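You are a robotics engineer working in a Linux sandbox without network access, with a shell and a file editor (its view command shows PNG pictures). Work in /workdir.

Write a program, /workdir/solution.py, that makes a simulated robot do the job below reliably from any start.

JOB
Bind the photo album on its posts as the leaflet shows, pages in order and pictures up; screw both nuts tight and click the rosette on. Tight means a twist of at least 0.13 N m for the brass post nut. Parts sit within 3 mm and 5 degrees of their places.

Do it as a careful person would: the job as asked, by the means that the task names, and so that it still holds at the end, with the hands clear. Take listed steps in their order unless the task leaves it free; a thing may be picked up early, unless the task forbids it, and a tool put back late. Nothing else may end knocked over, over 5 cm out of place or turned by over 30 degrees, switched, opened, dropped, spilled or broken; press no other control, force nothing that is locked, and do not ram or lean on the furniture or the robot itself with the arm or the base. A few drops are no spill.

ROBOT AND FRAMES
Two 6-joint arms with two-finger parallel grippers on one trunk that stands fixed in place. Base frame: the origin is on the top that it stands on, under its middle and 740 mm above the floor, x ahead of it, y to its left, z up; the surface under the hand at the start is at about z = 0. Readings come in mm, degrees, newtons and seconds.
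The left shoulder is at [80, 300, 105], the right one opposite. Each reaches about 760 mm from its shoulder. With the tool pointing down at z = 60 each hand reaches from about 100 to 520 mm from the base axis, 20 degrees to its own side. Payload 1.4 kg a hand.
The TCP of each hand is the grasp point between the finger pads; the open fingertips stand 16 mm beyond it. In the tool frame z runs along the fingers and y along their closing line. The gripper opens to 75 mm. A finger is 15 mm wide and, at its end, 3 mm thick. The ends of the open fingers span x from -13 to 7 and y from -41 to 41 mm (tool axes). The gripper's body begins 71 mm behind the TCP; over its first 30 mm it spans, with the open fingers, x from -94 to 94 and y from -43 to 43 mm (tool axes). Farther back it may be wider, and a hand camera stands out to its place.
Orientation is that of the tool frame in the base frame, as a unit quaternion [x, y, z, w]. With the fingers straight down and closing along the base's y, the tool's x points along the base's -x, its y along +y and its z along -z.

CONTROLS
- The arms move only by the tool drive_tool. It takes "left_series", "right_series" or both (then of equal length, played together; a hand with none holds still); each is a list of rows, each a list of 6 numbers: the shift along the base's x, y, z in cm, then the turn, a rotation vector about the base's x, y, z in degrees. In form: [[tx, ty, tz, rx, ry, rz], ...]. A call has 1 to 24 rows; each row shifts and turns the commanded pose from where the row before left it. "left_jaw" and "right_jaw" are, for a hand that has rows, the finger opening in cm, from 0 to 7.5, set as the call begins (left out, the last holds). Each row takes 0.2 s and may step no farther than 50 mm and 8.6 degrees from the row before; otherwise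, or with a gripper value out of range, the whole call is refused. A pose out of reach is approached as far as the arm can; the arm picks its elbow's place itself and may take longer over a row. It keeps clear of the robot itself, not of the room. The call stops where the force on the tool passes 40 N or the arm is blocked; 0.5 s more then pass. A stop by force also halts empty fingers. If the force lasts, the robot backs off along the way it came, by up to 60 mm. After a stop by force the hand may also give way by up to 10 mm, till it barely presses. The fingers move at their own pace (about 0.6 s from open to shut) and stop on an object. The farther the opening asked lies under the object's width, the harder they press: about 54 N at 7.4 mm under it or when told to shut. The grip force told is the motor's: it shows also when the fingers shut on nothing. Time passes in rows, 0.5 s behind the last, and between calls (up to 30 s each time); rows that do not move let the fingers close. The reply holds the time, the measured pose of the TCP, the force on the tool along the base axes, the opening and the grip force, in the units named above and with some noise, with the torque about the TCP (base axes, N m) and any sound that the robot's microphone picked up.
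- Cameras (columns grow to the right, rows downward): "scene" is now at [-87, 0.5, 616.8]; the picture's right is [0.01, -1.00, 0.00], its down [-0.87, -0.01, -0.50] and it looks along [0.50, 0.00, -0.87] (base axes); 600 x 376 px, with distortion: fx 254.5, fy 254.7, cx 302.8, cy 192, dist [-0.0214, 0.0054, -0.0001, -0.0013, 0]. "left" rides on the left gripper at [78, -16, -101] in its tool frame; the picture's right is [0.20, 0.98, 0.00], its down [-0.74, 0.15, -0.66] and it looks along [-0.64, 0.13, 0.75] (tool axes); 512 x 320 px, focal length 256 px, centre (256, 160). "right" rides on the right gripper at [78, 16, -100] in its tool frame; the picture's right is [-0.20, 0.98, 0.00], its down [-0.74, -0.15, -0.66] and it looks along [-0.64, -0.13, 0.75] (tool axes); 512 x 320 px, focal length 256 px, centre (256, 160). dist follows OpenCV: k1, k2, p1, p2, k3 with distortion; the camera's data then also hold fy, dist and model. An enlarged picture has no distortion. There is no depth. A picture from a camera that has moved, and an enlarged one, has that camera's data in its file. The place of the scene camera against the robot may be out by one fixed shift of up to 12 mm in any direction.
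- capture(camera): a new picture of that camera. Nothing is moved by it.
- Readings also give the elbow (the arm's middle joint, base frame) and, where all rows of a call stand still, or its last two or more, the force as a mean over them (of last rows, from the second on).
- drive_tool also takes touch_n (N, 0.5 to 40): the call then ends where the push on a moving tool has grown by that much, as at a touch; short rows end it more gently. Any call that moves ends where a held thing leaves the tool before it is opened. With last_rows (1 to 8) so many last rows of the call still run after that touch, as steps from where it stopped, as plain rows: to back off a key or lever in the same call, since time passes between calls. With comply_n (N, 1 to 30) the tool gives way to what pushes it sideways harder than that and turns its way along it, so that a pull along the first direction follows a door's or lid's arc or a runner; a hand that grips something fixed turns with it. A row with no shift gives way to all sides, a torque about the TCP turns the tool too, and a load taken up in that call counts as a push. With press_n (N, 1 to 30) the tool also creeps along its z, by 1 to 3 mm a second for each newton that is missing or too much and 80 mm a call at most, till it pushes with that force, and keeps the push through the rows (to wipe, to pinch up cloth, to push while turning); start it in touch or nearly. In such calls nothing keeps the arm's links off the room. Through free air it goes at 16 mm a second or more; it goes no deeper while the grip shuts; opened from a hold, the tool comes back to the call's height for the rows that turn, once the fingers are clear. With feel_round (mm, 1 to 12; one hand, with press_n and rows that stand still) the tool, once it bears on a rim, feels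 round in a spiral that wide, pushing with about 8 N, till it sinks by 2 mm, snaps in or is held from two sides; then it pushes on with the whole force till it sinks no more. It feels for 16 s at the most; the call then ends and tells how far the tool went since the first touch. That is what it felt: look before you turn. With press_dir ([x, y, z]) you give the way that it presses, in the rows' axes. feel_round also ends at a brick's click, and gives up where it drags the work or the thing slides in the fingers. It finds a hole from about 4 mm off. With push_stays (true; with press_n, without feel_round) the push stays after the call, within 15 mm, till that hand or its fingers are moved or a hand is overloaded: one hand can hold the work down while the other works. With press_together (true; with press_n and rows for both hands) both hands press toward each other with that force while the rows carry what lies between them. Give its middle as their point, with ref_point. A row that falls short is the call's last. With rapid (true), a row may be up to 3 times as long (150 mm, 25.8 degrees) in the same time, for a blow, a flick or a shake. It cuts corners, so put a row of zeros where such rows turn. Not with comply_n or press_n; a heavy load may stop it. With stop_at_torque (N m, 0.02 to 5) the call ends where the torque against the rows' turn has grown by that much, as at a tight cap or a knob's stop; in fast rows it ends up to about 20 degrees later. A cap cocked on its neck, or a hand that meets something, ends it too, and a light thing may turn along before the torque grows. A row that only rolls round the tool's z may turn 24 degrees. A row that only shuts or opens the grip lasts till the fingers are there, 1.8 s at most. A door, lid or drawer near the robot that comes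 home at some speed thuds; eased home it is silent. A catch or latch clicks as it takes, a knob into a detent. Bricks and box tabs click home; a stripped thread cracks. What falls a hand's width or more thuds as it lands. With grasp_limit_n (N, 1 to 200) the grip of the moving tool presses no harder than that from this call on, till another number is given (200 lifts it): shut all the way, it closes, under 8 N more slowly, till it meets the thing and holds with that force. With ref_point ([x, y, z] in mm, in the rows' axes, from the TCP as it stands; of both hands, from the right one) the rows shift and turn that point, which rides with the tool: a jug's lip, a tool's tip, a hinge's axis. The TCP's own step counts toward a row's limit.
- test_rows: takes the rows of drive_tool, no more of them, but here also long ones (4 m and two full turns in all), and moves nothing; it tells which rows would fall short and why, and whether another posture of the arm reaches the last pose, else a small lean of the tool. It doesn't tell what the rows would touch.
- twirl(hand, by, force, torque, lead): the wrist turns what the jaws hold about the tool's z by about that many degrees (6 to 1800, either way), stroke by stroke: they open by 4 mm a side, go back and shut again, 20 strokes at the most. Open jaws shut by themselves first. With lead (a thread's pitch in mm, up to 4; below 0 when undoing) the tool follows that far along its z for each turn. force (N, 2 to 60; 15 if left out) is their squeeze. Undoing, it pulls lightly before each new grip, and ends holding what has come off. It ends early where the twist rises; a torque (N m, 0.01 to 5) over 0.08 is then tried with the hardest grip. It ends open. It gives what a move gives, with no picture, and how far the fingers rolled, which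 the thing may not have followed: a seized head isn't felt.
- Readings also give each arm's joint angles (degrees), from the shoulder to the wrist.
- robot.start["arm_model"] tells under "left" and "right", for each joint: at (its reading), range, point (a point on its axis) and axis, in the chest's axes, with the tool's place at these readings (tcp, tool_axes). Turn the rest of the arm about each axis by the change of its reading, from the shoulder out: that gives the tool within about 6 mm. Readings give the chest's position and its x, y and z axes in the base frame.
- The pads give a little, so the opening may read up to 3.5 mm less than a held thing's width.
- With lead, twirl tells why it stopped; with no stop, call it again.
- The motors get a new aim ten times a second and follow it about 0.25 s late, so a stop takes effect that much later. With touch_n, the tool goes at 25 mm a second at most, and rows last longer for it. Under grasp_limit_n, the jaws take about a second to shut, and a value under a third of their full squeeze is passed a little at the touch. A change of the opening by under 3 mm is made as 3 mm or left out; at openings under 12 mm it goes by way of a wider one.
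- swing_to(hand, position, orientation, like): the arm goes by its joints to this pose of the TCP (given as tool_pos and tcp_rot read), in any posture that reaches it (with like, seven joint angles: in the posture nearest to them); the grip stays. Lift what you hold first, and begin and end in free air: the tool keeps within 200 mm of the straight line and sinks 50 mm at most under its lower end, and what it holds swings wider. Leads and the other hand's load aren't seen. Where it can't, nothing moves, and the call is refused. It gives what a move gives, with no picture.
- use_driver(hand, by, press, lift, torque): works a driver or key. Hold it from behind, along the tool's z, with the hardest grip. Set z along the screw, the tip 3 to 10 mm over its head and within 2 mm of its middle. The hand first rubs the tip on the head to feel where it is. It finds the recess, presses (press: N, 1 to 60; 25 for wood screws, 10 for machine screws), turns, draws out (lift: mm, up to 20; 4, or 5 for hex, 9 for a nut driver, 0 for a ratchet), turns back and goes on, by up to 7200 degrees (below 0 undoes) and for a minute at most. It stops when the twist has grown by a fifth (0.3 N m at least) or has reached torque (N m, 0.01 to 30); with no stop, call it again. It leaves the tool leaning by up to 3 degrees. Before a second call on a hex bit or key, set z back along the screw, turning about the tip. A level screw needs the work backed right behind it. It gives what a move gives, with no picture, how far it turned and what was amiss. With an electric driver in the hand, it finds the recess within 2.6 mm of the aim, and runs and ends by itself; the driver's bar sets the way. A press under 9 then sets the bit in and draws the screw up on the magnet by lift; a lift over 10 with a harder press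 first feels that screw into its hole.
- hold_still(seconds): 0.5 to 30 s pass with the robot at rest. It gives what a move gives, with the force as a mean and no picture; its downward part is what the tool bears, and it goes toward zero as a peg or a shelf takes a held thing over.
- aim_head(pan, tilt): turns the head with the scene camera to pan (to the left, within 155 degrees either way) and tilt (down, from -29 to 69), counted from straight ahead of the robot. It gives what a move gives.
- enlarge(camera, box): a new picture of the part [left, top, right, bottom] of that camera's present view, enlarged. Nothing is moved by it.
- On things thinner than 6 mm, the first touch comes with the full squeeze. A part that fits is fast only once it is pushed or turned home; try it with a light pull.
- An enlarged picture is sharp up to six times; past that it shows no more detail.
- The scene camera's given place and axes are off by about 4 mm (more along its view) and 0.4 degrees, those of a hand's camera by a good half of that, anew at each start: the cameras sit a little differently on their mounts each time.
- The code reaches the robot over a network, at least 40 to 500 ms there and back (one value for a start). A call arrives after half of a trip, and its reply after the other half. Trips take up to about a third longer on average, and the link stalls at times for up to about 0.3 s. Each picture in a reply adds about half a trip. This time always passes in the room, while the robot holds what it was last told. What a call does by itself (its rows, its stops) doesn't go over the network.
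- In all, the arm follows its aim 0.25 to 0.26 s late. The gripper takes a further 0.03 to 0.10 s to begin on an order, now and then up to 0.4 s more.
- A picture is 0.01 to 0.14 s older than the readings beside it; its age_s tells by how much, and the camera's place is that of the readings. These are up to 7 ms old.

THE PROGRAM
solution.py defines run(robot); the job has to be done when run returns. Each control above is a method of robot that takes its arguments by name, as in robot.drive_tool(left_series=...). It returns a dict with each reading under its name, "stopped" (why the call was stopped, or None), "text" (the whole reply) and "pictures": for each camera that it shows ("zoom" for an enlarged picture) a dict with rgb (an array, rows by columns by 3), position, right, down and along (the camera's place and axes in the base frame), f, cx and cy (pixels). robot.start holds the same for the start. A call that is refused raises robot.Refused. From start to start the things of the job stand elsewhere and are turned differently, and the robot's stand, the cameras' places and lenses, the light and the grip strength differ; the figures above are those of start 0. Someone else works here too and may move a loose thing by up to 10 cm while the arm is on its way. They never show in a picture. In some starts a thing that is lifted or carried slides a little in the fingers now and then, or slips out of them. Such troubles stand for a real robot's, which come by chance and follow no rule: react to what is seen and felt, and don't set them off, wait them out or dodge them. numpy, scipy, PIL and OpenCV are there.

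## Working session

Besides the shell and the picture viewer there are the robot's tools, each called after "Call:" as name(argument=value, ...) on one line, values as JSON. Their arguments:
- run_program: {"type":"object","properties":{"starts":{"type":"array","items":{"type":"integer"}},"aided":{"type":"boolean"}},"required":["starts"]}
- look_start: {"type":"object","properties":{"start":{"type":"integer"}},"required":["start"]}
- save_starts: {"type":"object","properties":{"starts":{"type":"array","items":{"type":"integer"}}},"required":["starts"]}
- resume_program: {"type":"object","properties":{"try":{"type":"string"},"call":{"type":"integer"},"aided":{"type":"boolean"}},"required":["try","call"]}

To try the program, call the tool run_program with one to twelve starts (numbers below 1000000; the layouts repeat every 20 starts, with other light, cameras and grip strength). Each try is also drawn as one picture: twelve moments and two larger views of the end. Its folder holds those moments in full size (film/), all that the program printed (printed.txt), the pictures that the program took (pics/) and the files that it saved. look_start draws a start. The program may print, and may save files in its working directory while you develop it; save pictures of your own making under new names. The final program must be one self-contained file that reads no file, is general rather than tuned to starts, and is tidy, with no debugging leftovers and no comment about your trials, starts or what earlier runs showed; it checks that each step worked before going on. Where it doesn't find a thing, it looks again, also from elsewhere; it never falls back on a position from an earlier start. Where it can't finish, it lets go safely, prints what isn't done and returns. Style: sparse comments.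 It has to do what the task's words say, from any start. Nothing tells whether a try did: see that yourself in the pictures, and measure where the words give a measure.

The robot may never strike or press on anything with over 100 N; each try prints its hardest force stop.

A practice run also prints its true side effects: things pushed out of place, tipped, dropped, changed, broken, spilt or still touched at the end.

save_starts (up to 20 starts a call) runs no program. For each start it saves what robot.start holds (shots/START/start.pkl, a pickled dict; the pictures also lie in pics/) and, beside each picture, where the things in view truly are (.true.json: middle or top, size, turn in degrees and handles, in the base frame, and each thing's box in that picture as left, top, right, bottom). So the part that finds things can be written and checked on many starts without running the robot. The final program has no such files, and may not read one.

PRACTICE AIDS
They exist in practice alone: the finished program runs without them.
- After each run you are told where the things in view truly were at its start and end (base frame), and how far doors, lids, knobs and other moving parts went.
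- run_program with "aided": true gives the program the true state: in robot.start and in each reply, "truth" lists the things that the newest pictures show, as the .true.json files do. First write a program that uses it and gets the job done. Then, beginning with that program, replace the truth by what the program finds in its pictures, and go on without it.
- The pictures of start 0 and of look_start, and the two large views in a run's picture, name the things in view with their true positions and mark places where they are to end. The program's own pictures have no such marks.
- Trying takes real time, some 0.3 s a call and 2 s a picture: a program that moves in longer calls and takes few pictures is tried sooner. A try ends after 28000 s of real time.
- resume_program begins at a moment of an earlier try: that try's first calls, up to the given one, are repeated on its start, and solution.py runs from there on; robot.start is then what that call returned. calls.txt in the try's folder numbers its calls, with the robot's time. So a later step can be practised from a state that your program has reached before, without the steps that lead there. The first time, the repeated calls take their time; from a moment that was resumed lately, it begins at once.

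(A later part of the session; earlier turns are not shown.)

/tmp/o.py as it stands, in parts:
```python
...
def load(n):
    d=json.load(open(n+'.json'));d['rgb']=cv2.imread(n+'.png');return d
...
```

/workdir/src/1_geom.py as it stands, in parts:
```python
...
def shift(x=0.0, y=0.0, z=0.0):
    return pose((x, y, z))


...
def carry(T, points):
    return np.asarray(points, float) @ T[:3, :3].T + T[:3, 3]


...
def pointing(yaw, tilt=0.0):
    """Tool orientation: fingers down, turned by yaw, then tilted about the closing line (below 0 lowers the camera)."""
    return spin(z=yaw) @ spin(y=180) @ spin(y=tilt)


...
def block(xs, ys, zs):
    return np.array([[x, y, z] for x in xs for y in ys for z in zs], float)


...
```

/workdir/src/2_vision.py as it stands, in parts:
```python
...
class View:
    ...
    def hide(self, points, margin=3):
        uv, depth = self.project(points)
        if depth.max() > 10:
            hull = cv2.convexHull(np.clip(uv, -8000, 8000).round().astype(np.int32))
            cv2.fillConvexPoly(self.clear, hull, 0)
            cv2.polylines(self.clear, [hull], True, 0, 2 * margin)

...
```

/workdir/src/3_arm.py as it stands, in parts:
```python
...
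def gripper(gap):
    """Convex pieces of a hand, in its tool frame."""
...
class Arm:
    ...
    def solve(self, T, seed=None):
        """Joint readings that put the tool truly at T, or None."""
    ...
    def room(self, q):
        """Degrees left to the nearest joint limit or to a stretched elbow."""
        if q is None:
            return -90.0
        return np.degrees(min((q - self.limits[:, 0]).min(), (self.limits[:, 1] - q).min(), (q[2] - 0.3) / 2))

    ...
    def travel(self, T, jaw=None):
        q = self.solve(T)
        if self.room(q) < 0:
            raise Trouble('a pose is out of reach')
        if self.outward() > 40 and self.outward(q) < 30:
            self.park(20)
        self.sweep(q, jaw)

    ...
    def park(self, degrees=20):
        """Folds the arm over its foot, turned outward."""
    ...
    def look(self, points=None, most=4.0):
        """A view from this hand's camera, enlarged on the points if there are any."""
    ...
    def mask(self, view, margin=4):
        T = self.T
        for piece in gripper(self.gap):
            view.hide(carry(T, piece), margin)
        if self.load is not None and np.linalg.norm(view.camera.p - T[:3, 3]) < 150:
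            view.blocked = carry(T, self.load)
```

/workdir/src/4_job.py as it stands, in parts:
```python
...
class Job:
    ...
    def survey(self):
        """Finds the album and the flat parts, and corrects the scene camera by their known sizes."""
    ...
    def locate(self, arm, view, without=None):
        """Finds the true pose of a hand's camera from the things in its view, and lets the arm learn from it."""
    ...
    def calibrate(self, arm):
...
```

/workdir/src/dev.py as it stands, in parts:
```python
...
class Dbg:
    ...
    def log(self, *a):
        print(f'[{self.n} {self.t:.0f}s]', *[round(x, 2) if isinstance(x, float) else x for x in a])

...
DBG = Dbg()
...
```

```bash
cd /workdir && cat src/3_arm.py
```

```text
JOINTS = [0, 1, 3, 4, 5, 6]
APEX = np.array([[2.0, -39.3, 17.0], [2.0, 39.3, 17.0]])
TUCKED = np.radians([0, -15, 112, 66, 90, 0])


def gripper(gap):
    """Convex pieces of a hand, in its tool frame."""
    pieces = []
    for side in (-1, 1):
        h = gap / 2
        knee = np.vstack([block((-18, 6), (h,), (-8,)), block((-18, 3), (h + 9,), (-8,))])
        tip = np.vstack([block((4,), (h, h + 3), (17,)), block((-6,), (h, h + 3), (15,))])
        root = np.vstack([block((-60, 8), (h,), (-62,)), block((-60, 3), (h + 29,), (-62, -48))])
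        pieces += [np.vstack([knee, tip]) * [1, side, 1], np.vstack([knee, root]) * [1, side, 1]]
    return pieces + [block((-80, 12), (-50, 50), (-56, -95)), block((-80, -9), (-36, 36), (-95, -190))]


class Arm:
    """One arm, with a model of how its true pose differs from its readings, learnt from its camera.

    The error terms are: joint offsets (6), sag under gravity (6), the place of the arm's foot (6),
    the camera's seat on the hand (6) and the hand's seat on the wrist (3).
    """

    def __init__(self, robot, side):
        self.robot, self.side, self.sign = robot, side, 1 if side == 'left' else -1
        model, chest = robot.start['arm_model'][side], np.array(robot.start['chest position'])
        self.zero, self.limits = np.radians(model['at'])[JOINTS], np.radians(model['range'])[JOINTS]
        self.pivots, self.axes = np.array(model['point'])[JOINTS] + chest, unit(np.array(model['axis'])[JOINTS])
        self.home = pose(model['tcp'] + chest, Rotation.from_matrix(np.array(model['tool_axes']).T).as_matrix())
        self.errors = np.zeros(27)
        self.doubt = np.diag(np.r_[np.radians([2.5] * 6 + [0, 0.1, 0.1, 0.4, 0.8, 0]), [6, 6, 3], np.radians([0.3] * 3),
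                                   [2.0] * 3, np.radians([0.25] * 3), [3.0] * 3] ** 2)
        self.take(robot.start)
        picture = robot.start['pictures'][side]
        self.mount = inv(self.reading) @ picture_pose(picture)
        self.lens = picture['f'], np.array([picture['cx'], picture['cy']]), np.array(picture['rgb'].shape[1::-1])
        self.cast, self.fix, self.views, self.load = np.zeros(2), np.eye(4), 0, None

    def take(self, reply):
        side = self.side
        self.reading = pose(reply[side + '_tool_pos'], Rotation.from_quat(reply[side + '_tcp_rot']).as_matrix())
        self.q = np.radians(reply[side + '_joint angles'])[JOINTS]
        self.gap, self.force = reply[side + '_finger_gap'], np.array(reply[side + '_force'])
        return reply

    def chain(self, q):
        T, pivots, axes = np.eye(4), np.zeros((6, 3)), np.zeros((6, 3))
        for i in range(6):
            pivots[i], axes[i] = carry(T, self.pivots[i]), T[:3, :3] @ self.axes[i]
            R = turn(self.axes[i] * (q[i] - self.zero[i]))
            T = T @ pose(self.pivots[i] - R @ self.pivots[i], R)
        return T @ self.home, pivots, axes

    def warp(self, q, errors=None):
        """What has to be put before a read pose to give the true one."""
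        errors = self.errors if errors is None else errors
        T, pivots, axes = self.chain(q)
        centres = np.vstack([(pivots[1:4] + pivots[2:5]) / 2, pivots[5], (2 * pivots[5] + T[:3, 3]) / 3])
        weights = np.array([0.015, 0.010, 0.0045, 0.004, 0.009])
        torque = np.array([(np.cross(UP, centres - pivots[i]) @ axes[i] * weights)[max(i - 1, 0):].sum() for i in range(6)])
        bent = self.chain(q + errors[:6] + errors[6:12] * (torque - [0, 8.5, 5.8, 0, 0, 0]))[0]
        foot = shift(*self.pivots[0])
        return nudge(foot, errors[12:18]) @ inv(foot) @ bent @ shift(*errors[24:27]) @ inv(T)

    def seat(self, errors=None):
        return nudge(self.mount, (self.errors if errors is None else errors)[18:24])

    @property
    def T(self):
        return self.fix @ self.warp(self.q) @ self.reading

    def learn(self, residual, noise):
        """Kalman update of the error terms from a function that gives what a measurement misses by."""
        r = residual(self.errors)
        J = np.array([(r - residual(self.errors + 1e-4 * e)) / 1e-4 for e in np.eye(len(self.errors))]).T
        gain = self.doubt @ J.T @ np.linalg.inv(J @ self.doubt @ J.T + noise)
        self.errors = self.errors + gain @ r
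        self.doubt = self.doubt - gain @ J @ self.doubt

    def learn_camera(self, T, cov):
        DBG.log('cam', self.side, 'miss', between(self.warp(self.q) @ self.reading, T @ inv(self.seat())) * [1, 1, 1, 57.3, 57.3, 57.3], 'sd', np.sqrt(np.diag(cov))[:3])  #dbg
        self.learn(lambda e: between(self.warp(self.q, e) @ self.reading @ self.seat(e), T), cov + spread(0.8, 0.2))
        self.fix = T @ inv(self.warp(self.q) @ self.reading @ self.seat())
        self.views += 1

    def learn_fingers(self, views):
        """Finds the open fingertips, which stay put while the background changes, and so the camera's seat."""
        f, centre, _ = self.lens
        light = cv2.resize(np.mean([v.rgb.mean(2) for v in views], 0), None, fx=4, fy=4, interpolation=cv2.INTER_CUBIC)

        def expected(errors):
            q = carry(inv(self.seat(errors)), APEX)
            return q[:, :2] / q[:, 2:] * f + centre

        tips = []
        for u, v in (expected(np.zeros(27)) * 4).astype(int):
            patch = light[v - 64:v + 80, u - 64:u + 64]
            dark, bright = np.percentile(patch[-30:], 8), np.median(patch[:30])
            count, labels = cv2.connectedComponents((patch < 0.55 * dark + 0.45 * bright).astype(np.uint8))
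            rows, columns = np.nonzero(labels == 1 + np.bincount(labels[-1], minlength=count + 1)[1:].argmax())
            if bright < 1.3 * dark or len(rows) < 500 or rows.min() < 4:
                return False
            tips.append([(u - 63.5 + columns[rows < rows.min() + 10].mean()) / 4, (v - 64 + rows.min()) / 4])
        miss = np.array(tips) - expected(np.zeros(27))
        DBG.log('fingers', self.side, miss.ravel())  #dbg
        if np.abs(miss[0] - miss[1]).max() > 7:
            return False
        self.learn(lambda e: (tips - expected(e)).ravel(), np.eye(4) * 0.5 ** 2)
        return True

    def solve(self, T, seed=None):
        """Joint readings that put the tool truly at T, or None."""
        q = self.facing(T[:3, 3]) if seed is None else seed.copy()
        for _ in range(2):
            goal = inv(self.warp(q)) @ T
            for _ in range(30):
                at, pivots, axes = self.chain(q)
                miss = between(at, goal) * [1, 1, 1, 200, 200, 200]
                if np.abs(miss).max() < 0.01:
                    break
                J = np.vstack([np.cross(axes, at[:3, 3] - pivots).T, 200 * axes.T])
                d = np.linalg.solve(J.T @ J + 20 * np.eye(6), J.T @ miss)
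                q = np.clip(q + d * min(1, 0.5 / np.abs(d).max()), self.limits[:, 0] - 0.3, self.limits[:, 1] + 0.3)
            else:
                return None
        return q

    def facing(self, point):
        q = np.radians([0, 15, 100, 60, 90, 0])
        d = point - self.pivots[0]
        q[0] = np.arctan2(d[1], d[0]) * self.axes[0, 2]
        return q

    def room(self, q):
        """Degrees left to the nearest joint limit or to a stretched elbow."""
        if q is None:
            return -90.0
        return np.degrees(min((q - self.limits[:, 0]).min(), (self.limits[:, 1] - q).min(), (q[2] - 0.3) / 2))

    def rows(self, poses):
        steps = [between(a, b) for a, b in zip([self.reading] + poses[:-1], poses)]
        return [[float(v) for v in np.r_[d[:3] / 10, np.degrees(d[3:])]] for d in steps]

    def drive(self, rows, jaw=None, **options):
        if jaw is not None:
            options[self.side + '_jaw'] = float(np.clip(jaw, 0, 75)) / 10
        for i in range(0, len(rows), 24):
            reply = self.take(self.robot.drive_tool(**{self.side + '_series': rows[i:i + 24]}, **options))
            DBG.reply(self, reply)  #dbg
            if reply['stopped']:
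                break
        return reply

    def jaw(self, opening, **options):
        return self.drive([[0.0] * 6] * 2, opening, **options)

    def slide(self, d, pace=15.0, jaw=None, **options):
        """Moves the command by a shift and turn (base axes), in a straight line."""
        back = self.warp(self.q)[:3, :3].T
        d = np.r_[back @ d[:3] / 10, np.degrees(back @ d[3:])]
        n = int(max(1, np.ceil(np.linalg.norm(d[:3]) * 10 / pace), np.ceil(np.linalg.norm(d[3:]) / 6)))
        return self.drive([[float(v) for v in d / n]] * n, jaw, **options)

    def move(self, T, pace=15.0, jaw=None, within=None, **options):
        """Takes the tool straight to a true pose; with `within`, corrects till it rests that near."""
        for _ in range(1 if within is None else 4):
            goal = inv(self.fix) @ T
            q = self.solve(goal, self.q)
            if q is None:
                raise Trouble('a pose is out of reach')
            d = between(self.reading, inv(self.warp(q)) @ goal)
            n = int(max(1, np.ceil(np.linalg.norm(d[:3]) / pace), np.ceil(np.degrees(np.linalg.norm(d[3:])) / 6)))
            reply = self.drive(self.rows([nudge(self.reading, d * (i + 1) / n) for i in range(n)]), jaw, **options)
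            mm, degrees = apart(self.T, T)
            if reply['stopped'] or within is None or (mm < within and degrees < within):
                break
        return reply

    def path(self, q):
        qs = [self.q + (q - self.q) * t for t in np.linspace(0, 1, 200)]
        poses = [self.chain(k)[0] for k in qs]
        cost = np.cumsum([0] + [max(mm / 38, degrees / 7) for mm, degrees in map(apart, poses[:-1], poses[1:])])
        n = int(np.ceil(cost[-1])) + 1
        marks = np.r_[0.5, np.ones(n - 2), 0.5].cumsum() / (n - 1) if n > 2 else np.arange(1, n + 1) / n
        return [self.chain(self.q + (q - self.q) * t)[0] for t in np.interp(marks * cost[-1], cost, np.linspace(0, 1, 200))]

    def sweep(self, q, jaw=None):
        """Takes the joints evenly to these readings."""
        self.fix = np.eye(4)
        for _ in range(3):
            reply = self.drive(self.rows(self.path(q)), jaw)
            if reply['stopped']:
                raise Trouble(f'the {self.side} arm was stopped on its way: {reply["stopped"]}')
            if apart(self.reading, self.chain(q)[0])[0] < 15 and np.abs(self.q - q).max() < 0.1:
                return
        raise Trouble(f'the {self.side} arm does not get where it should')

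    def travel(self, T, jaw=None):
        q = self.solve(T)
        if self.room(q) < 0:
            raise Trouble('a pose is out of reach')
        if self.outward() > 40 and self.outward(q) < 30:
            self.park(20)
        self.sweep(q, jaw)

    def outward(self, q=None):
        return np.degrees((self.q if q is None else q)[0]) * self.axes[0, 2] * self.sign

    def park(self, degrees=20):
        """Folds the arm over its foot, turned outward."""
        q = TUCKED.copy()
        q[0] = np.radians(degrees) * self.axes[0, 2] * self.sign
        if np.abs(self.q - q).max() < 0.05:
            return
        if np.abs(self.q - q)[1:3].max() > 0.3 and degrees > self.outward() + 25:
            self.sweep(np.r_[self.q[0] + (q[0] - self.q[0]) * 0.2, q[1:]])
        self.sweep(q)

    def look(self, points=None, most=4.0):
        """A view from this hand's camera, enlarged on the points if there are any."""
        if points is None:
            picture = self.robot.capture(camera=self.side)['pictures'][self.side]
        else:
            box = frame(self.T @ self.seat(), *self.lens, points, most)
            picture = self.robot.enlarge(camera=self.side, box=box)['pictures']['zoom']
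        self.reading = picture_pose(picture) @ inv(self.mount)
        view = View(picture, Thing('camera', self.T @ self.seat()), self.cast)
        self.mask(view, 2 if points is None else 4)
        return view

    def mask(self, view, margin=4):
        T = self.T
        for piece in gripper(self.gap):
            view.hide(carry(T, piece), margin)
        if self.load is not None and np.linalg.norm(view.camera.p - T[:3, 3]) < 150:
            view.blocked = carry(T, self.load)
```

```bash
cd /workdir && cat src/4_job.py src/9_run.py src/dev.py build.py replay.py mont.py; cat runs/008_start0/log.txt
```

```text
LYING = spread((8, 8, 0.05), (0.02, 0.02, 6))


def around(thing, margin):
    points = thing.points()
    return block(*zip(points.min(0) - margin, points.max(0) + margin))


class Job:
    def __init__(self, robot):
        self.robot, self.head = robot, Head(robot)
        self.arms = [Arm(robot, 'left'), Arm(robot, 'right')]
        self.loose, self.stack, self.back, self.posts = [], [], None, None

    def other(self, arm):
        return self.arms[1 - self.arms.index(arm)]

    def landmarks(self):
        return self.loose + [self.stack[-1] if self.stack else self.back, self.posts]

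    def confirm(self, thing, views):
        """Fits a rough find in an enlarged scene picture and tells whether it is what it seemed."""
        view = next((v for v in views if v.sees(around(thing, 6)).all()), None)
        if view is None:
            view = self.head.look(around(thing, 12))
            views.append(view)
        fit = Fit([view], [thing], {thing: spread((8, 8, 8), (0.5, 0.5, 6))}, (6, 3, 1.5, 1))
        DBG.log('confirm', thing.kind, thing.p, heading(thing.T), fit.count(), fit.edges[0].holes)  #dbg
        return fit.holds(share=0.55) and (thing.kind == 'back' or max(fit.edges[0].holes, default=0) > 0.4)

    def survey(self):
        """Finds the album and the flat parts, and corrects the scene camera by their known sizes."""
        for arm in self.arms:
            arm.park(80)
        for pan in (12, 35, -15):
            self.head.aim(pan, 55)
            xs, ys = (150, 560), (-330 + 8 * (pan - 12), 600 + 8 * (pan - 12))
            wide = self.head.look(block(xs, ys, (MAT,)))
            self.head.cast[:] = colour_cast(wide, xs, ys)
            views, self.loose = [], []
            self.back = next((t for t in spot_flat(wide, 'back', xs, ys, MAT, 4) if self.has_posts(t, views)), None)
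            if self.back is None:
                continue
            xs, ys = self.back.p[0] + np.array([-220, 200]), self.back.p[1] + np.array([-300, 300])
            wide = self.head.look(block(xs, ys, (MAT,)))
            for kind in sorted(set(LEAFLET)):
                for thing in spot_flat(wide, kind, xs, ys, RAILS, LEAFLET.count(kind) + 3):
                    wanted = sum(t.kind == kind for t in self.loose) < LEAFLET.count(kind)
                    if wanted and np.linalg.norm(thing.p - self.back.p) > 40 and self.confirm(thing, views):
                        self.loose.append(thing)
            if len(self.loose) >= 6:
                break
        else:
            raise Trouble('the album and its parts were not found')
        things = self.loose + [self.back]
        for thing in things:
            eye, z = self.head.camera.p, MAT if thing is self.back else RAILS
            thing.T = shift(*(eye + (thing.p - eye) * (z - eye[2]) / (thing.p[2] - eye[2]))) @ spin(z=heading(thing.T))
        was = self.head.camera.T  #dbg
        Fit(views, things, {self.head.camera: spread((0.1, 0.1, 10), (0.5, 0.5, 0.01)), **{t: LYING for t in things}}, (3, 2, 1, 1))
        self.posts = Thing('posts', self.back.T.copy())
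        Fit(views, [self.posts], {self.posts: spread((2, 2, 0.01), (0.01, 0.01, 1))}, (2, 1, 1))
        DBG.log('head', between(was, self.head.camera.T) * [1, 1, 1, 57.3, 57.3, 57.3], 'cast', self.head.cast)  #dbg
        for t in things + [self.posts]: DBG.log(t.kind, t.p, heading(t.T))  #dbg

    def has_posts(self, back, views):
        if not self.confirm(back, views):
            return False
        view = self.head.look(around(Thing('posts', back.T), 25))
        for T in (back.T, back.T @ spin(z=180)):
            posts = Thing('posts', T.copy())
            fit = Fit([view], [posts], {posts: spread((3, 3, 1), (0.1, 0.1, 1))}, (4, 2, 1))
            DBG.log('posts', posts.p, fit.count())  #dbg
            if fit.holds(hits=14, share=0.5):
                back.T = T
                views.append(view)
                return True
        return False

    def locate(self, arm, view, without=None):
        """Finds the true pose of a hand's camera from the things in its view, and lets the arm learn from it."""
        things = [t for t in self.landmarks() if t is not without]
        camera, guess = view.camera, view.camera.T
        for search in ([9] if arm.views == 0 else [0, 4]):
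            camera.T = guess
            if search:
                swing_camera(view, things, search)
            rough = search or arm.views < 4
            fit = Fit([view], things, {camera: spread(10, 3) if rough else spread(2, 0.5)}, (10, 6, 3, 1.5, 1) if rough else (4, 2, 1, 1))
            DBG.log('locate', arm.side, search, fit.count())  #dbg
            if fit.holds(hits=100, share=0.45):
                arm.learn_camera(camera.T, fit.covariance(camera))
                return True
        camera.T = guess
        return False

    def calibrate(self, arm):
        self.other(arm).park()
        views = []
        for x, y, yaw, tilt in ((0, 150, 90, -10), (-20, 90, 50, 0), (-60, 200, 10, -20), (10, 130, 105, 5), (-90, 100, 60, -30), (40, 160, 90, -25)):
            y = arm.sign * np.clip(arm.sign * self.back.p[1] + y, 10, 400)
            T = shift(self.back.p[0] + x, y, 135) @ pointing(-arm.sign * yaw, tilt)
            for _ in range(4):
                if arm.room(arm.solve(T)) > 3:
                    arm.travel(T, 75)
                    view = arm.look()
                    if not views:
                        arm.cast[:] = colour_cast(view, self.back.p[0] + np.array([-150, 180]), self.back.p[1] + np.array([-270, 270]))
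                    self.locate(arm, view)
                    views.append(view)
                    break
                T = shift(-25, 0, -5) @ T
        if arm.views < 2:
            raise Trouble(f'the {arm.side} hand camera does not recognise the board')
        arm.learn_fingers(views)
        DBG.log('errors', arm.side, np.degrees(arm.errors[:6]), arm.errors[12:15], arm.errors[18:21], arm.errors[24:], 'cast', arm.cast)  #dbg


def run(robot):
    job = Job(robot)
    job.survey()
    for arm in job.arms:
        job.calibrate(arm)


import os, pickle, time, traceback
np.set_printoptions(suppress=True, precision=2, linewidth=200)


class Dbg:
    draw = None
    n = 0
    t = 0.0

    def log(self, *a):
        print(f'[{self.n} {self.t:.0f}s]', *[round(x, 2) if isinstance(x, float) else x for x in a])

    def reply(self, arm, r):
        extra = {k: v for k, v in r.items() if k not in ('text', 'pictures', 'time_s', 'stopped') and not k.startswith(('left_', 'right_', 'chest', 'head')) and 'allow' not in k}
        if r['stopped'] or extra:
            self.log('   reply', arm.side, r['stopped'], extra)

    def fit(self, fit, views, things):
        if self.draw is None:
            return
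        for v in views:
            sc = 2
            im = np.clip(v.rgb[..., ::-1] * (0.75 + 0.45 * v.clear[..., None]), 0, 255).astype('u1')
            im = cv2.resize(im, None, fx=sc, fy=sc, interpolation=cv2.INTER_CUBIC)
            for t in things:
                for role, pts in t.shapes:
                    o = v.outline(carry(t.T, pts), 3)
                    if o is not None:
                        for u in v.project(o[0])[0]:
                            if abs(u).max() < 3000: cv2.circle(im, tuple(((u + .5) * sc - .5).round().astype(int)), 0, (0, 255, 255), -1)
            for e in fit.edges:
                if e.view is v and len(e.uv):
                    r = e.misfit()[0]
                    for u, x in zip(e.uv, r):
                        if abs(x) > 1: cv2.circle(im, tuple(((u + .5) * sc - .5).round().astype(int)), 1, (0, 0, 255), -1)
            cv2.imwrite(f'{self.draw}/{getattr(v, "n", 0):04d}.png', im)


DBG = Dbg()
_init = View.__init__
def _i(self, *a):
    _init(self, *a); self.n = DBG.n
View.__init__ = _i


class Recorder:
    def __init__(self, robot, old=None, upto=0):
        self.robot, self.Refused = robot, robot.Refused
        self.old, self.upto = old, upto
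        self.start = old[0] if old else robot.start
        self.calls = [self.start]

    def __getattr__(self, name):
        def call(**kw):
            DBG.n += 1
            if DBG.n <= self.upto:
                was, _, r = self.old[DBG.n]
                if was != name: raise SystemExit(f'replay out of step at {DBG.n}: {was} vs {name}')
                if r.get('pictures'):
                    r = dict(r, pictures={c: dict(p, rgb=cv2.imdecode(p['rgb'], 1)) for c, p in r['pictures'].items()})
            else:
                try:
                    r = getattr(self.robot, name)(**kw)
                except self.Refused as e:
                    r = {'refused': str(e)}
            DBG.t = r.get('time_s', DBG.t)
            s = dict(r)
            if r.get('pictures'):
                s['pictures'] = {c: dict(p, rgb=cv2.imencode('.png', p['rgb'])[1]) for c, p in r['pictures'].items()} if DBG.draw is None else None
            self.calls.append((name, kw, s))
            if 'refused' in r:
                DBG.log('REFUSED', name, r['refused']); raise self.Refused(r['refused'])
            return r
        return call


_run = run
def run(robot):
    import io, sys
    old = pickle.load(open(RESUME[0], 'rb')) if RESUME else None
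    rec = Recorder(robot, old, RESUME[1] if RESUME else 0)
    out, buf = sys.stdout, io.StringIO()
    sys.stdout = buf
    t = time.time()
    try:
        _run(rec)
    except BaseException:
        traceback.print_exc(file=buf)
    finally:
        sys.stdout = out
        pickle.dump(rec.calls, open('rec.pkl', 'wb'))
        open('log.txt', 'w').write(buf.getvalue())
        print(buf.getvalue()[-350:], f'real {time.time() - t:.0f}s')
import sys,glob,re
final='final' in sys.argv
src=''.join(open(f).read() for f in sorted(glob.glob('/workdir/src/[0-9]_*.py')))
if final:
    src=''.join(l for l in src.splitlines(True) if '#dbg' not in l)
else:
    res=[a for a in sys.argv[1:] if ':' in a]
    for a in sys.argv[1:]:
        if a.endswith('.py'): src+='\n\n'+open(a).read()
    src+='\nRESUME = %r\n'%((f"/workdir/runs/{res[0].split(':')[0]}/rec.pkl",int(res[0].split(':')[1])) if res else None,)
    src+=open('/workdir/src/dev.py').read()
open('/workdir/solution.py','w').write(src)
compile(src,'solution.py','exec')
import sys,pickle,os,shutil
run=sys.argv[1];d=f'/workdir/runs/{run}'
src=open(d+'/solution.py' if 'old' in sys.argv else '/workdir/solution.py').read()
G={'__name__':'sol'};exec(compile(src,'solution.py','exec'),G)
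old=pickle.load(open(d+'/rec.pkl','rb'))
nums=[int(a) for a in sys.argv[2:] if a.isdigit()]
shutil.rmtree('/tmp/ov',ignore_errors=True);os.makedirs('/tmp/ov')
G['DBG'].draw='/tmp/ov'
class R:
    class Refused(Exception):pass
    def __getattr__(s,n): raise SystemExit('end of record')
G['_run'](G['Recorder'](R(),old,min([len(old)-1]+nums)))
import sys
from PIL import Image, ImageDraw
def mont(files,out,cols=3,scale=1.0):
    ims=[Image.open(f).convert('RGB') for f in files]
    w=int(max(i.width for i in ims)*scale);h=int(max(i.height for i in ims)*scale)
    W=Image.new('RGB',(w*cols,h*((len(ims)+cols-1)//cols)))
    for k,i in enumerate(ims):
        i=i.resize((int(i.width*scale),int(i.height*scale)),Image.LANCZOS)
        ImageDraw.Draw(i).text((3,3),files[k].split('/')[-1],fill=(255,255,0))
        W.paste(i,(w*(k%cols),h*(k//cols)))
    W.save(out)
if __name__=='__main__':
    mont(sys.argv[4:],sys.argv[1],int(sys.argv[2]),float(sys.argv[3]))
[9 12s] confirm back [360.26  88.21   5.53] 0.31 (153, 0.8010471204188482) []
[10 12s] posts [359.15  88.14   4.85] (25, 0.8620689655172413)
[12 12s] confirm blue [348.8  282.6   16.05] -0.13 (286, 0.7546174142480211) [np.float64(1.0), np.float64(1.0)]
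[13 12s] confirm cover [434.03 282.22  18.28] -0.52 (232, 0.7483870967741936) [np.float64(1.0), np.float64(1.0)]
[14 12s] confirm green [261.72 282.14  16.66] -0.13 (293, 0.7216748768472906) [np.float64(1.0), np.float64(1.0)]
[15 12s] confirm orange [ 437.32 -106.8    17.33] 0.48 (315, 0.813953488372093) [np.float64(1.0), np.float64(1.0)]
[15 12s] confirm pink [523.34 283.41  15.23] -0.08 (264, 0.7927927927927928) [np.float64(1.0), np.float64(1.0)]
[15 12s] confirm spacer [ 364.7  -106.89   17.45] 0.37 (194, 0.9238095238095239) [np.float64(1.0), np.float64(1.0)]
[16 12s] confirm spacer [ 314.72 -107.07   17.45] 0.3 (199, 0.9212962962962963) [np.float64(1.0), np.float64(1.0)]
[16 12s] confirm spacer [ 264.82 -107.25   17.3 ] 0.29 (208, 0.9203539823008849) [np.float64(1.0), np.float64(1.0)]
[16 12s] confirm spacer [465.26  88.48  14.97] 0.33 (180, 0.9574468085106383) [np.float64(1.0), np.float64(1.0)]
[16 12s] confirm spacer [515.17  88.63  15.14] 0.37 (173, 0.9505494505494505) [np.float64(1.0), np.float64(1.0)]
[17 12s] confirm yellow [ 524.78 -106.55   16.58] 0.49 (292, 0.8066298342541437) [np.float64(1.0), np.float64(1.0)]
[17 12s] head [ 0.   -0.01  6.99  0.29  0.47 -0.  ] cast [-0.04  0.02]
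[17 12s] blue [345.32 286.47  19.  ] 0.13
[17 12s] cover [432.61 286.74  19.  ] 0.06
[17 12s] green [258.75 286.64  19.  ] 0.09
[17 12s] orange [ 432.76 -103.75   19.  ] 0.18
[17 12s] pink [518.01 286.19  19.  ] 0.13
[17 12s] spacer [ 360.6  -104.08   19.  ] 0.18
[17 12s] spacer [ 310.81 -104.28   19.  ] 0.14
[17 12s] spacer [ 260.93 -104.62   19.  ] 0.13
[17 12s] spacer [459.33  91.42  19.  ] 0.15
[17 12s] spacer [508.87  91.49  19.  ] 0.14
[17 12s] yellow [ 518.99 -103.29   19.  ] 0.16
[17 12s] back [355.22  91.25   9.  ] 0.16
[17 12s] posts [354.3   91.03   9.  ] -0.02
[21 30s] locate left 9 (494, 0.6702849389416553)
[21 30s] cam left miss [ 5.19  1.07  0.94 -0.1  -3.26 -0.48] sd [0.5  0.34 0.4 ]
[23 32s] locate left 0 (679, 0.7997644287396938)
[23 32s] cam left miss [ 1.02 -1.49 -1.29  0.04  0.05  0.21] sd [0.35 0.39 0.41]
[25 36s] locate left 0 (619, 0.7539585870889159)
[25 36s] cam left miss [-1.63  2.76  2.08 -0.24  0.31 -0.35] sd [0.25 0.58 0.62]
[27 40s] locate left 0 (384, 0.579185520361991)
[27 40s] cam left miss [ 0.13 -0.35 -0.75 -0.17 -0.05 -0.03] sd [0.67 0.62 0.4 ]
[29 43s] locate left 0 (443, 0.5954301075268817)
[29 43s] cam left miss [-0.56  0.02 -0.45  0.22 -0.1  -0.08] sd [0.45 0.48 0.7 ]
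[31 46s] locate left 0 (412, 0.6085672082717873)
[31 46s] cam left miss [-0.68 -2.02 -0.3   0.05  0.1  -0.32] sd [0.53 0.36 0.41]
[31 46s] fingers left [ 1.24 -5.89  5.99 -4.03]
[31 46s] errors left [ 0.07  0.2  -0.61 -2.48  0.5  -0.58] [-7.48  3.79 -0.85] [-4.94 -1.21  1.93] [ 3.72  0.56 -0.73] cast [-0.    0.01]
[34 54s] locate right 9 (539, 0.7517433751743375)
[34 54s] cam right miss [ 1.82 -0.34  1.02 -0.53 -1.16 -1.89] sd [0.47 0.35 0.32]
[36 58s] locate right 0 (628, 0.8113695090439277)
[36 58s] cam right miss [-2.56  1.28  2.04 -0.23  0.02 -0.24] sd [0.24 0.52 0.55]
[38 61s] locate right 0 (603, 0.7435265104808878)
[38 61s] cam right miss [-2.01  1.05  0.76  0.22  0.24  0.21] sd [0.27 0.52 0.63]
[40 65s] locate right 0 (483, 0.8242320819112628)
[40 65s] cam right miss [ 1.08 -0.59 -0.67  0.18 -0.32  0.  ] sd [0.57 0.5  0.41]
[42 68s] locate right 0 (505, 0.6166056166056166)
[42 68s] cam right miss [-0.95 -0.98 -1.1  -0.29  0.02  0.2 ] sd [0.37 0.42 0.67]
[44 71s] locate right 0 (466, 0.6802919708029197)
[44 71s] cam right miss [ 0.02 -0.17 -0.85 -0.09  0.02 -0.09] sd [0.5  0.33 0.35]
[44 71s] fingers right [-1.19  1.09 -3.95  1.31]
[44 71s] errors right [ 0.26  0.19 -0.26 -0.66  1.05  1.96] [1.57 3.11 0.01] [ 1.14  2.24 -1.65] [ 3.46 -0.46 -0.37] cast [-0.01  0.01]
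```

```bash
cd /workdir && python3 replay.py 008_start0 >/dev/null; ls /tmp/ov; python3 mont.py /tmp/m.png 2 0.7 /tmp/ov/0012.png /tmp/ov/0013.png /tmp/ov/0023.png /tmp/ov/0038.png; cat /tmp/lay.txt | head -40; ls runs/008_start0
```

```text
0009.png
0010.png
0012.png
0013.png
0014.png
0015.png
0016.png
0017.png
0021.png
0023.png
0025.png
0027.png
0029.png
0031.png
0034.png
0036.png
0038.png
0040.png
0042.png
0044.png
== 0 [0.4, 60.2] [-0.0, -0.0, 105.1] [-8.700e+01  5.000e-01  6.168e+02] [396.7, 297.1, 132.7] [398.2, -297.7, 131.1] []
    blue album page [341.0, 282.0, 23.0] -90.0 0 [19.0, 26.0] []
    brass post nut [143.0, 143.0, 7.0] 139.0 0 [0.0, 14.0] []
    brass post nut [187.0, 244.0, 10.0] -90.0 90 [-3.0, 23.0] []
    brown spacer strip [255.0, -108.0, 21.0] -90.0 0 [19.0, 23.0] []
    brown spacer strip [305.0, -108.0, 21.0] -90.0 0 [19.0, 23.0] []
    brown spacer strip [355.0, -108.0, 21.0] -90.0 0 [19.0, 23.0] []
    brown spacer strip [455.0, 87.0, 21.0] -90.0 0 [19.0, 23.0] []
    brown spacer strip [505.0, 87.0, 21.0] -90.0 0 [19.0, 23.0] []
    green album page [254.0, 282.0, 23.0] -90.0 0 [19.0, 26.0] []
    heart block [344.0, -282.0, 21.0] -89.0 0 [9.0, 32.0] []
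    letter e block [418.0, -282.0, 21.0] -93.0 0 [9.0, 32.0] []
    orange album page [428.0, -108.0, 23.0] -90.0 0 [19.0, 26.0] []
    pink album page [515.0, 282.0, 23.0] -90.0 0 [19.0, 26.0] []
    red rosette stud [239.0, 66.0, 15.0] -153.0 0 [9.0, 21.0] []
    teal front cover [428.0, 282.0, 24.0] -90.0 0 [19.0, 29.0] []
    yellow album page [515.0, -108.0, 23.0] -90.0 0 [19.0, 26.0] []
== 1 [19.4, 52.5] [0.2, -0.1, 104.9] [-81.9  27.5 627.4] [398.1, 297.3, 135.2] [399.3, -298.1, 130.9] []
    blue album page [341.0, 282.0, 23.0] -90.0 0 [19.0, 26.0] []
    brass post nut [406.0, 42.0, 16.0] -19.0 0 [9.0, 23.0] []
    brass post nut [417.0, 146.0, 16.0] 123.0 0 [9.0, 23.0] []
    brown spacer strip [255.0, -108.0, 21.0] -90.0 0 [19.0, 23.0] []
    brown spacer strip [305.0, -108.0, 21.0] -90.0 0 [19.0, 23.0] []
    brown spacer strip [355.0, -108.0, 21.0] -90.0 0 [19.0, 23.0] []
    brown spacer strip [455.0, 87.0, 21.0] -90.0 0 [19.0, 23.0] []
    brown spacer strip [505.0, 87.0, 21.0] -90.0 0 [19.0, 23.0] []
    green album page [254.0, 282.0, 23.0] -90.0 0 [19.0, 26.0] []
    heart block [344.0, -282.0, 21.0] -89.0 0 [9.0, 32.0] []
    letter e block [418.0, -282.0, 21.0] -93.0 0 [9.0, 32.0] []
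    orange album page [428.0, -108.0, 23.0] -90.0 0 [19.0, 26.0] []
    pink album page [515.0, 282.0, 23.0] -90.0 0 [19.0, 26.0] []
    red rosette stud [162.0, -58.0, 6.0] -163.0 0 [0.0, 12.0] []
    teal front cover [428.0, 282.0, 24.0] -90.0 0 [19.0, 29.0] []
    yellow album page [515.0, -108.0, 23.0] -90.0 0 [19.0, 26.0] []
== 2 [25.8, 47.7] [-0.0, 0.0, 105.0] [-80.8  38.3 634.5] [397.8, 297.0, 132.0] [398.5, -297.7, 131.1] []
    blue album page [341.0, 282.0, 23.0] -90.0 0 [19.0, 26.0] []
    brass post nut [136.0, 124.0, 7.0] -26.0 0 [0.0, 14.0] []
    brass post nut [273.0, 5.0, 16.0] 86.0 0 [9.0, 23.0] []
    brown spacer strip [255.0, -108.0, 21.0] -90.0 0 [19.0, 23.0] []
    brown spacer strip [305.0, -108.0, 21.0] -90.0 0 [19.0, 23.0] []
calls.txt
film
film.png
log.txt
pics
printed.txt
rec.pkl
solution.py
```

View /tmp/m.png

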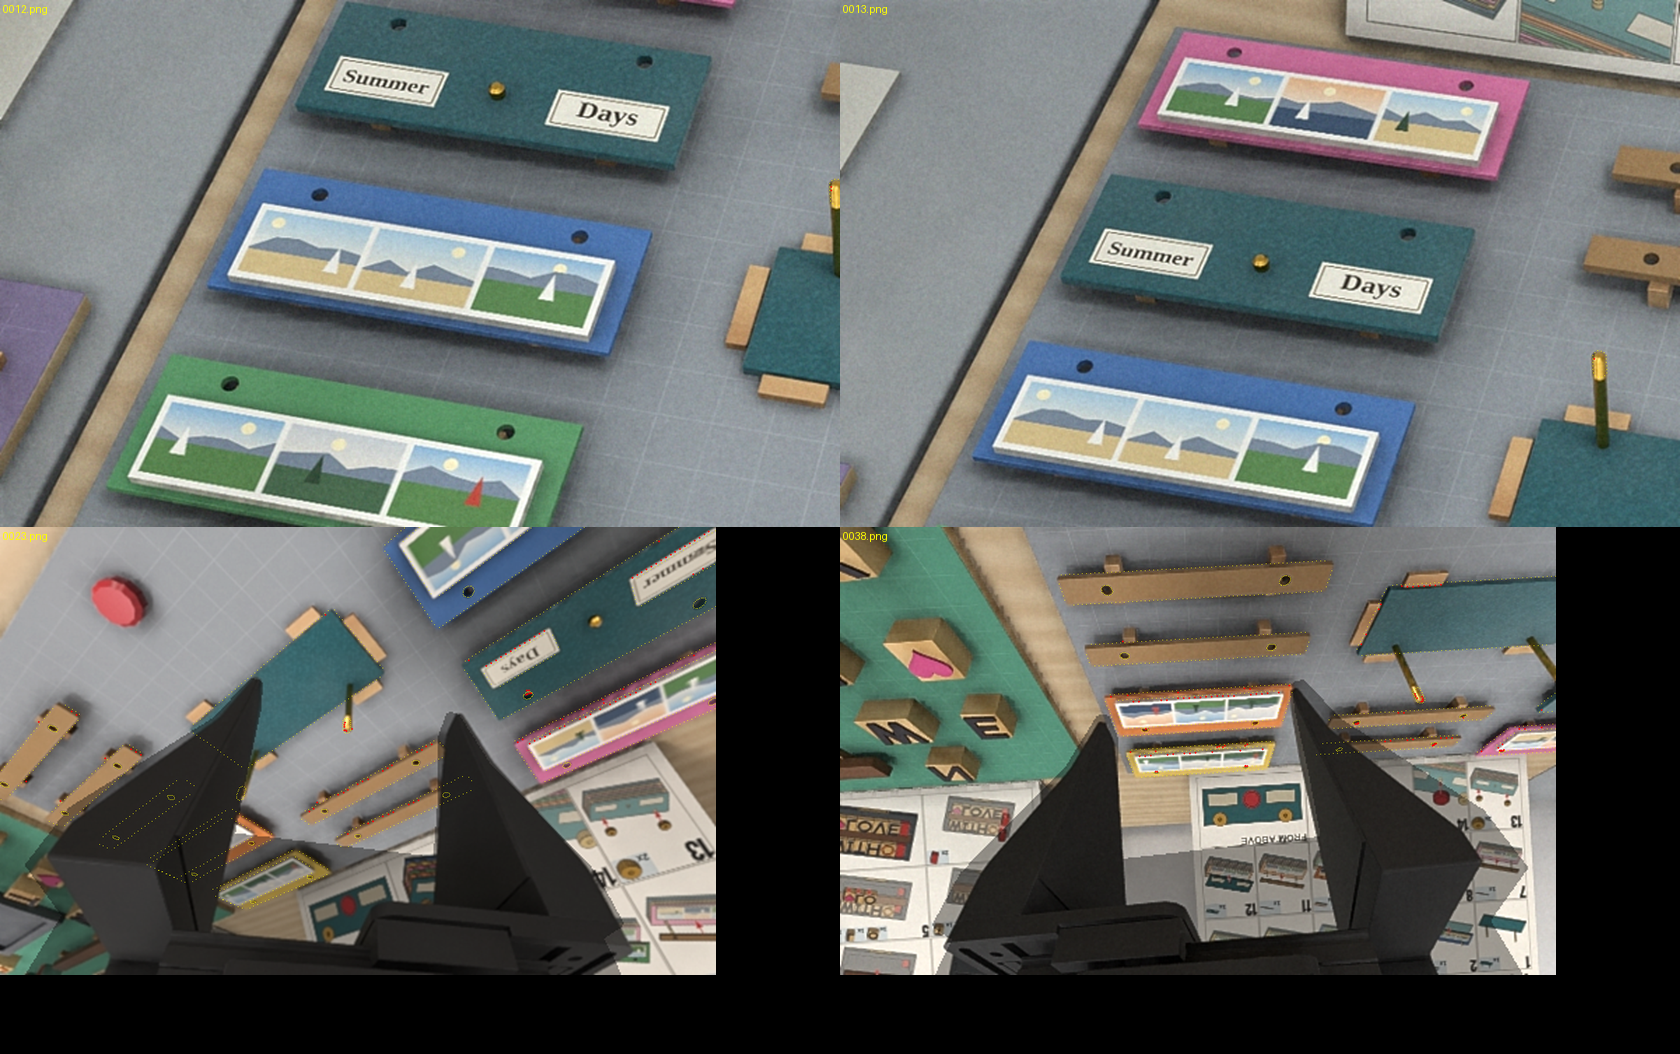

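View /workdir/start0/pics/000_scene.png

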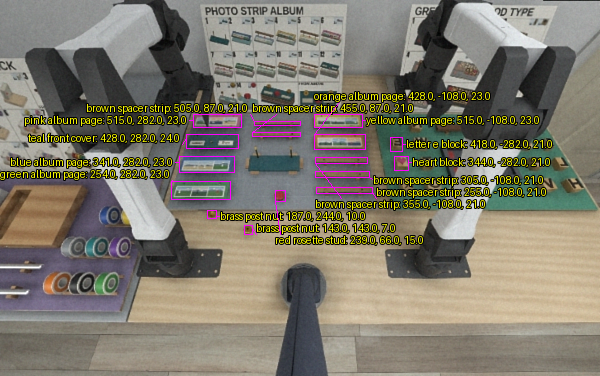

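```bash
cd /workdir && python3 - <<'E'
import re
s=open('src/3_arm.py').read()
s=s.replace("""self.cast, self.fix, self.views, self.load = np.zeros(2), np.eye(4), 0, None""","""self.cast, self.fix, self.views = np.zeros(2), np.eye(4), 0""")
s=s[:s.index("    def mask(self, view")]+'''    def mask(self, view, margin=4):
        T = self.T
        foreign = np.linalg.norm(view.camera.p - carry(T, self.mount[:3, 3])) > 40
        for piece in gripper(self.gap) + [CAMERA] * int(foreign):
            view.hide(carry(T, piece), margin)

    def aimed(self, point, azimuth, elevation, distance):
        """The tool pose whose camera looks at a point from that side."""
        seat = self.seat()
        x, _, z = seat[:3, 2]
        tilt = np.degrees(np.arcsin(min(1, np.sin(np.radians(elevation)) / np.hypot(x, z))) - np.arctan2(z, -x))
        axis = (pointing(0, tilt) @ seat)[:3, 2]
        T = pointing(azimuth + 180 - np.degrees(np.arctan2(axis[1], axis[0])), tilt)
        return shift(*(point - carry(T @ seat, (0, 0, distance)))) @ T
'''
s=s.replace("TUCKED =","CAMERA = np.vstack([block((55, 100), (-42, 42), (-85, -135)), block((-10,), (-20, 20), (-110, -150))])\nTUCKED =")
open('src/3_arm.py','w').write(s)
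E
cat > /tmp/e1.py <<'E'
def run(robot):
    job = Job(robot)
    job.survey()
    for arm in job.arms:
        job.calibrate(arm)
    L, R = job.arms
    R.park()
    L.travel(shift(350, 130, 110) @ pointing(0, 0), 75)
    for el, az, D in ((15, -95, 300),):
        T = R.aimed(np.array([350, 92, 130.]), az, el, D)
        DBG.log(R.room(R.solve(T)))
        R.travel(T, 75)
        v = R.look(); job.locate(R, v)
        v = R.look(carry(L.T, block((-30, 30), (-40, 40), (-30, 25))), 6)
        v2 = R.look(carry(L.T, block((-100, 100), (-40, 40), (-130, 25))), 6)
        pickle.dump((v.rgb, v.f, v.centre, v.camera.T, v2.rgb, v2.f, v2.centre, v2.camera.T, L.T, L.gap), open('side.pkl', 'wb'))
E
python3 build.py 008_start0:44 /tmp/e1.py; tail -5 runs/008_start0/calls.txt; head -12 runs/008_start0/calls.txt
```

```text
40 65.3 s capture
41 68.2 s drive_tool
42 68.4 s capture
43 70.7 s drive_tool
44 70.9 s capture
1 1.7 s drive_tool
2 4.7 s drive_tool
3 6.6 s drive_tool
4 9.6 s drive_tool
5 11.0 s aim_head
6 12.4 s hold_still
7 12.6 s capture
8 13.0 s enlarge
9 13.7 s enlarge
10 14.1 s enlarge
11 14.5 s enlarge
12 15.2 s enlarge
```

Call:
resume_program(try="008_start0", call=44)

```text
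start 0: the program ran to its end; ended at 90 s after 7 calls; force stops 0; side effects: none; picture: runs/009_start0/film.png
truly, at the start (base frame, mm): blue album page middle [341.0, 282.0, 23.0], turned -90.0 degrees; brown spacer strip middle [255.0, -108.0, 21.0], turned -90.0 degrees; yellow album page middle [515.0, -108.0, 23.0], turned -90.0 degrees; brown spacer strip middle [305.0, -108.0, 21.0], turned -90.0 degrees; pink album page middle [515.0, 282.0, 23.0], turned -90.0 degrees; brown spacer strip middle [355.0, -108.0, 21.0], turned -90.0 degrees; green album page middle [254.0, 282.0, 23.0], turned -90.0 degrees; brown spacer strip middle [455.0, 87.0, 21.0], turned -90.0 degrees; orange album page middle [428.0, -108.0, 23.0], turned -90.0 degrees; brown spacer strip middle [505.0, 87.0, 21.0], turned -90.0 degrees; teal front cover middle [428.0, 282.0, 24.0], turned -90.0 degrees; brass post nut middle [187.0, 244.0, 10.0], turned -90.0 degrees; brass post nut middle [143.0, 143.0, 7.0], turned 139.0 degrees; red rosette stud middle [239.0, 66.0, 15.0], turned -153.0 degrees; letter e block middle [418.0, -282.0, 21.0], turned -93.0 degrees; heart block middle [344.0, -282.0, 21.0], turned -89.0 degrees
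truly, at the end (base frame, mm): blue album page middle [341.0, 282.0, 23.0], turned -90.0 degrees; brown spacer strip middle [255.0, -108.0, 21.0], turned -90.0 degrees; yellow album page middle [515.0, -108.0, 23.0], turned -90.0 degrees; brown spacer strip middle [305.0, -108.0, 21.0], turned -90.0 degrees; pink album page middle [515.0, 282.0, 23.0], turned -90.0 degrees; brown spacer strip middle [355.0, -108.0, 21.0], turned -90.0 degrees; green album page middle [254.0, 282.0, 23.0], turned -90.0 degrees; brown spacer strip middle [455.0, 87.0, 21.0], turned -90.0 degrees; orange album page middle [428.0, -108.0, 23.0], turned -90.0 degrees; brown spacer strip middle [505.0, 87.0, 21.0], turned -90.0 degrees; teal front cover middle [428.0, 282.0, 24.0], turned -90.0 degrees; brass post nut middle [187.0, 244.0, 10.0], turned -90.0 degrees; brass post nut middle [143.0, 143.0, 7.0], turned 139.0 degrees; red rosette stud middle [239.0, 66.0, 15.0], turned -153.0 degrees; teal back cover middle [350.0, 87.0, 37.0], turned -90.0 degrees; grey project board middle [380.0, 87.0, 10.0], turned -90.0 degrees
d [0.5  0.33 0.35]
[44 71s] fingers right [-1.19  1.09 -3.95  1.31]
[44 71s] errors right [ 0.26  0.19 -0.26 -0.66  1.05  1.96] [1.57 3.11 0.01] [ 1.14  2.24 -1.65] [ 3.46 -0.46 -0.37] cast [-0.01  0.01]
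[47 84s] 21.38
[49 89s] locate right 0 (340, 0.617059891107078)
[49 89s] cam right miss [ 0.22  0.01 -0.82 -0.19 -0.02 -0.14] sd [0.73 0.43 0.87]
 real 15s
```

```bash
cd /workdir && python3 - <<'E'
import pickle,numpy as np,cv2
G={'__name__':'s'};exec(open('solution.py').read(),G)
d=pickle.load(open('runs/009_start0/side.pkl','rb'))
out=[]
T,gap=d[8],d[9]
for rgb,f,c,C in (d[:4],d[4:8]):
    im=np.clip(255*(rgb[...,::-1]/255)**0.55,0,255).astype('u1');sc=2
    im=cv2.resize(im,None,fx=sc,fy=sc,interpolation=cv2.INTER_CUBIC)
    def P(X):
        q=G['carry'](G['inv'](C)@T,X);return ((q[:,:2]/q[:,2:]*f+c)*sc).round().astype(int)
    for s in (-1,1):
        for x in range(-30,21,10):
            for z in range(-30,21,10):
                cv2.circle(im,tuple(P([[x,s*gap/2,z]])[0]),2,(0,0,255) if (x,z)==(0,0) else (0,255,255) if s>0 else (255,255,0),-1)
    out.append(im)
cv2.imwrite('/tmp/m.png',np.vstack(out))
E
```

```text
(no output)
```

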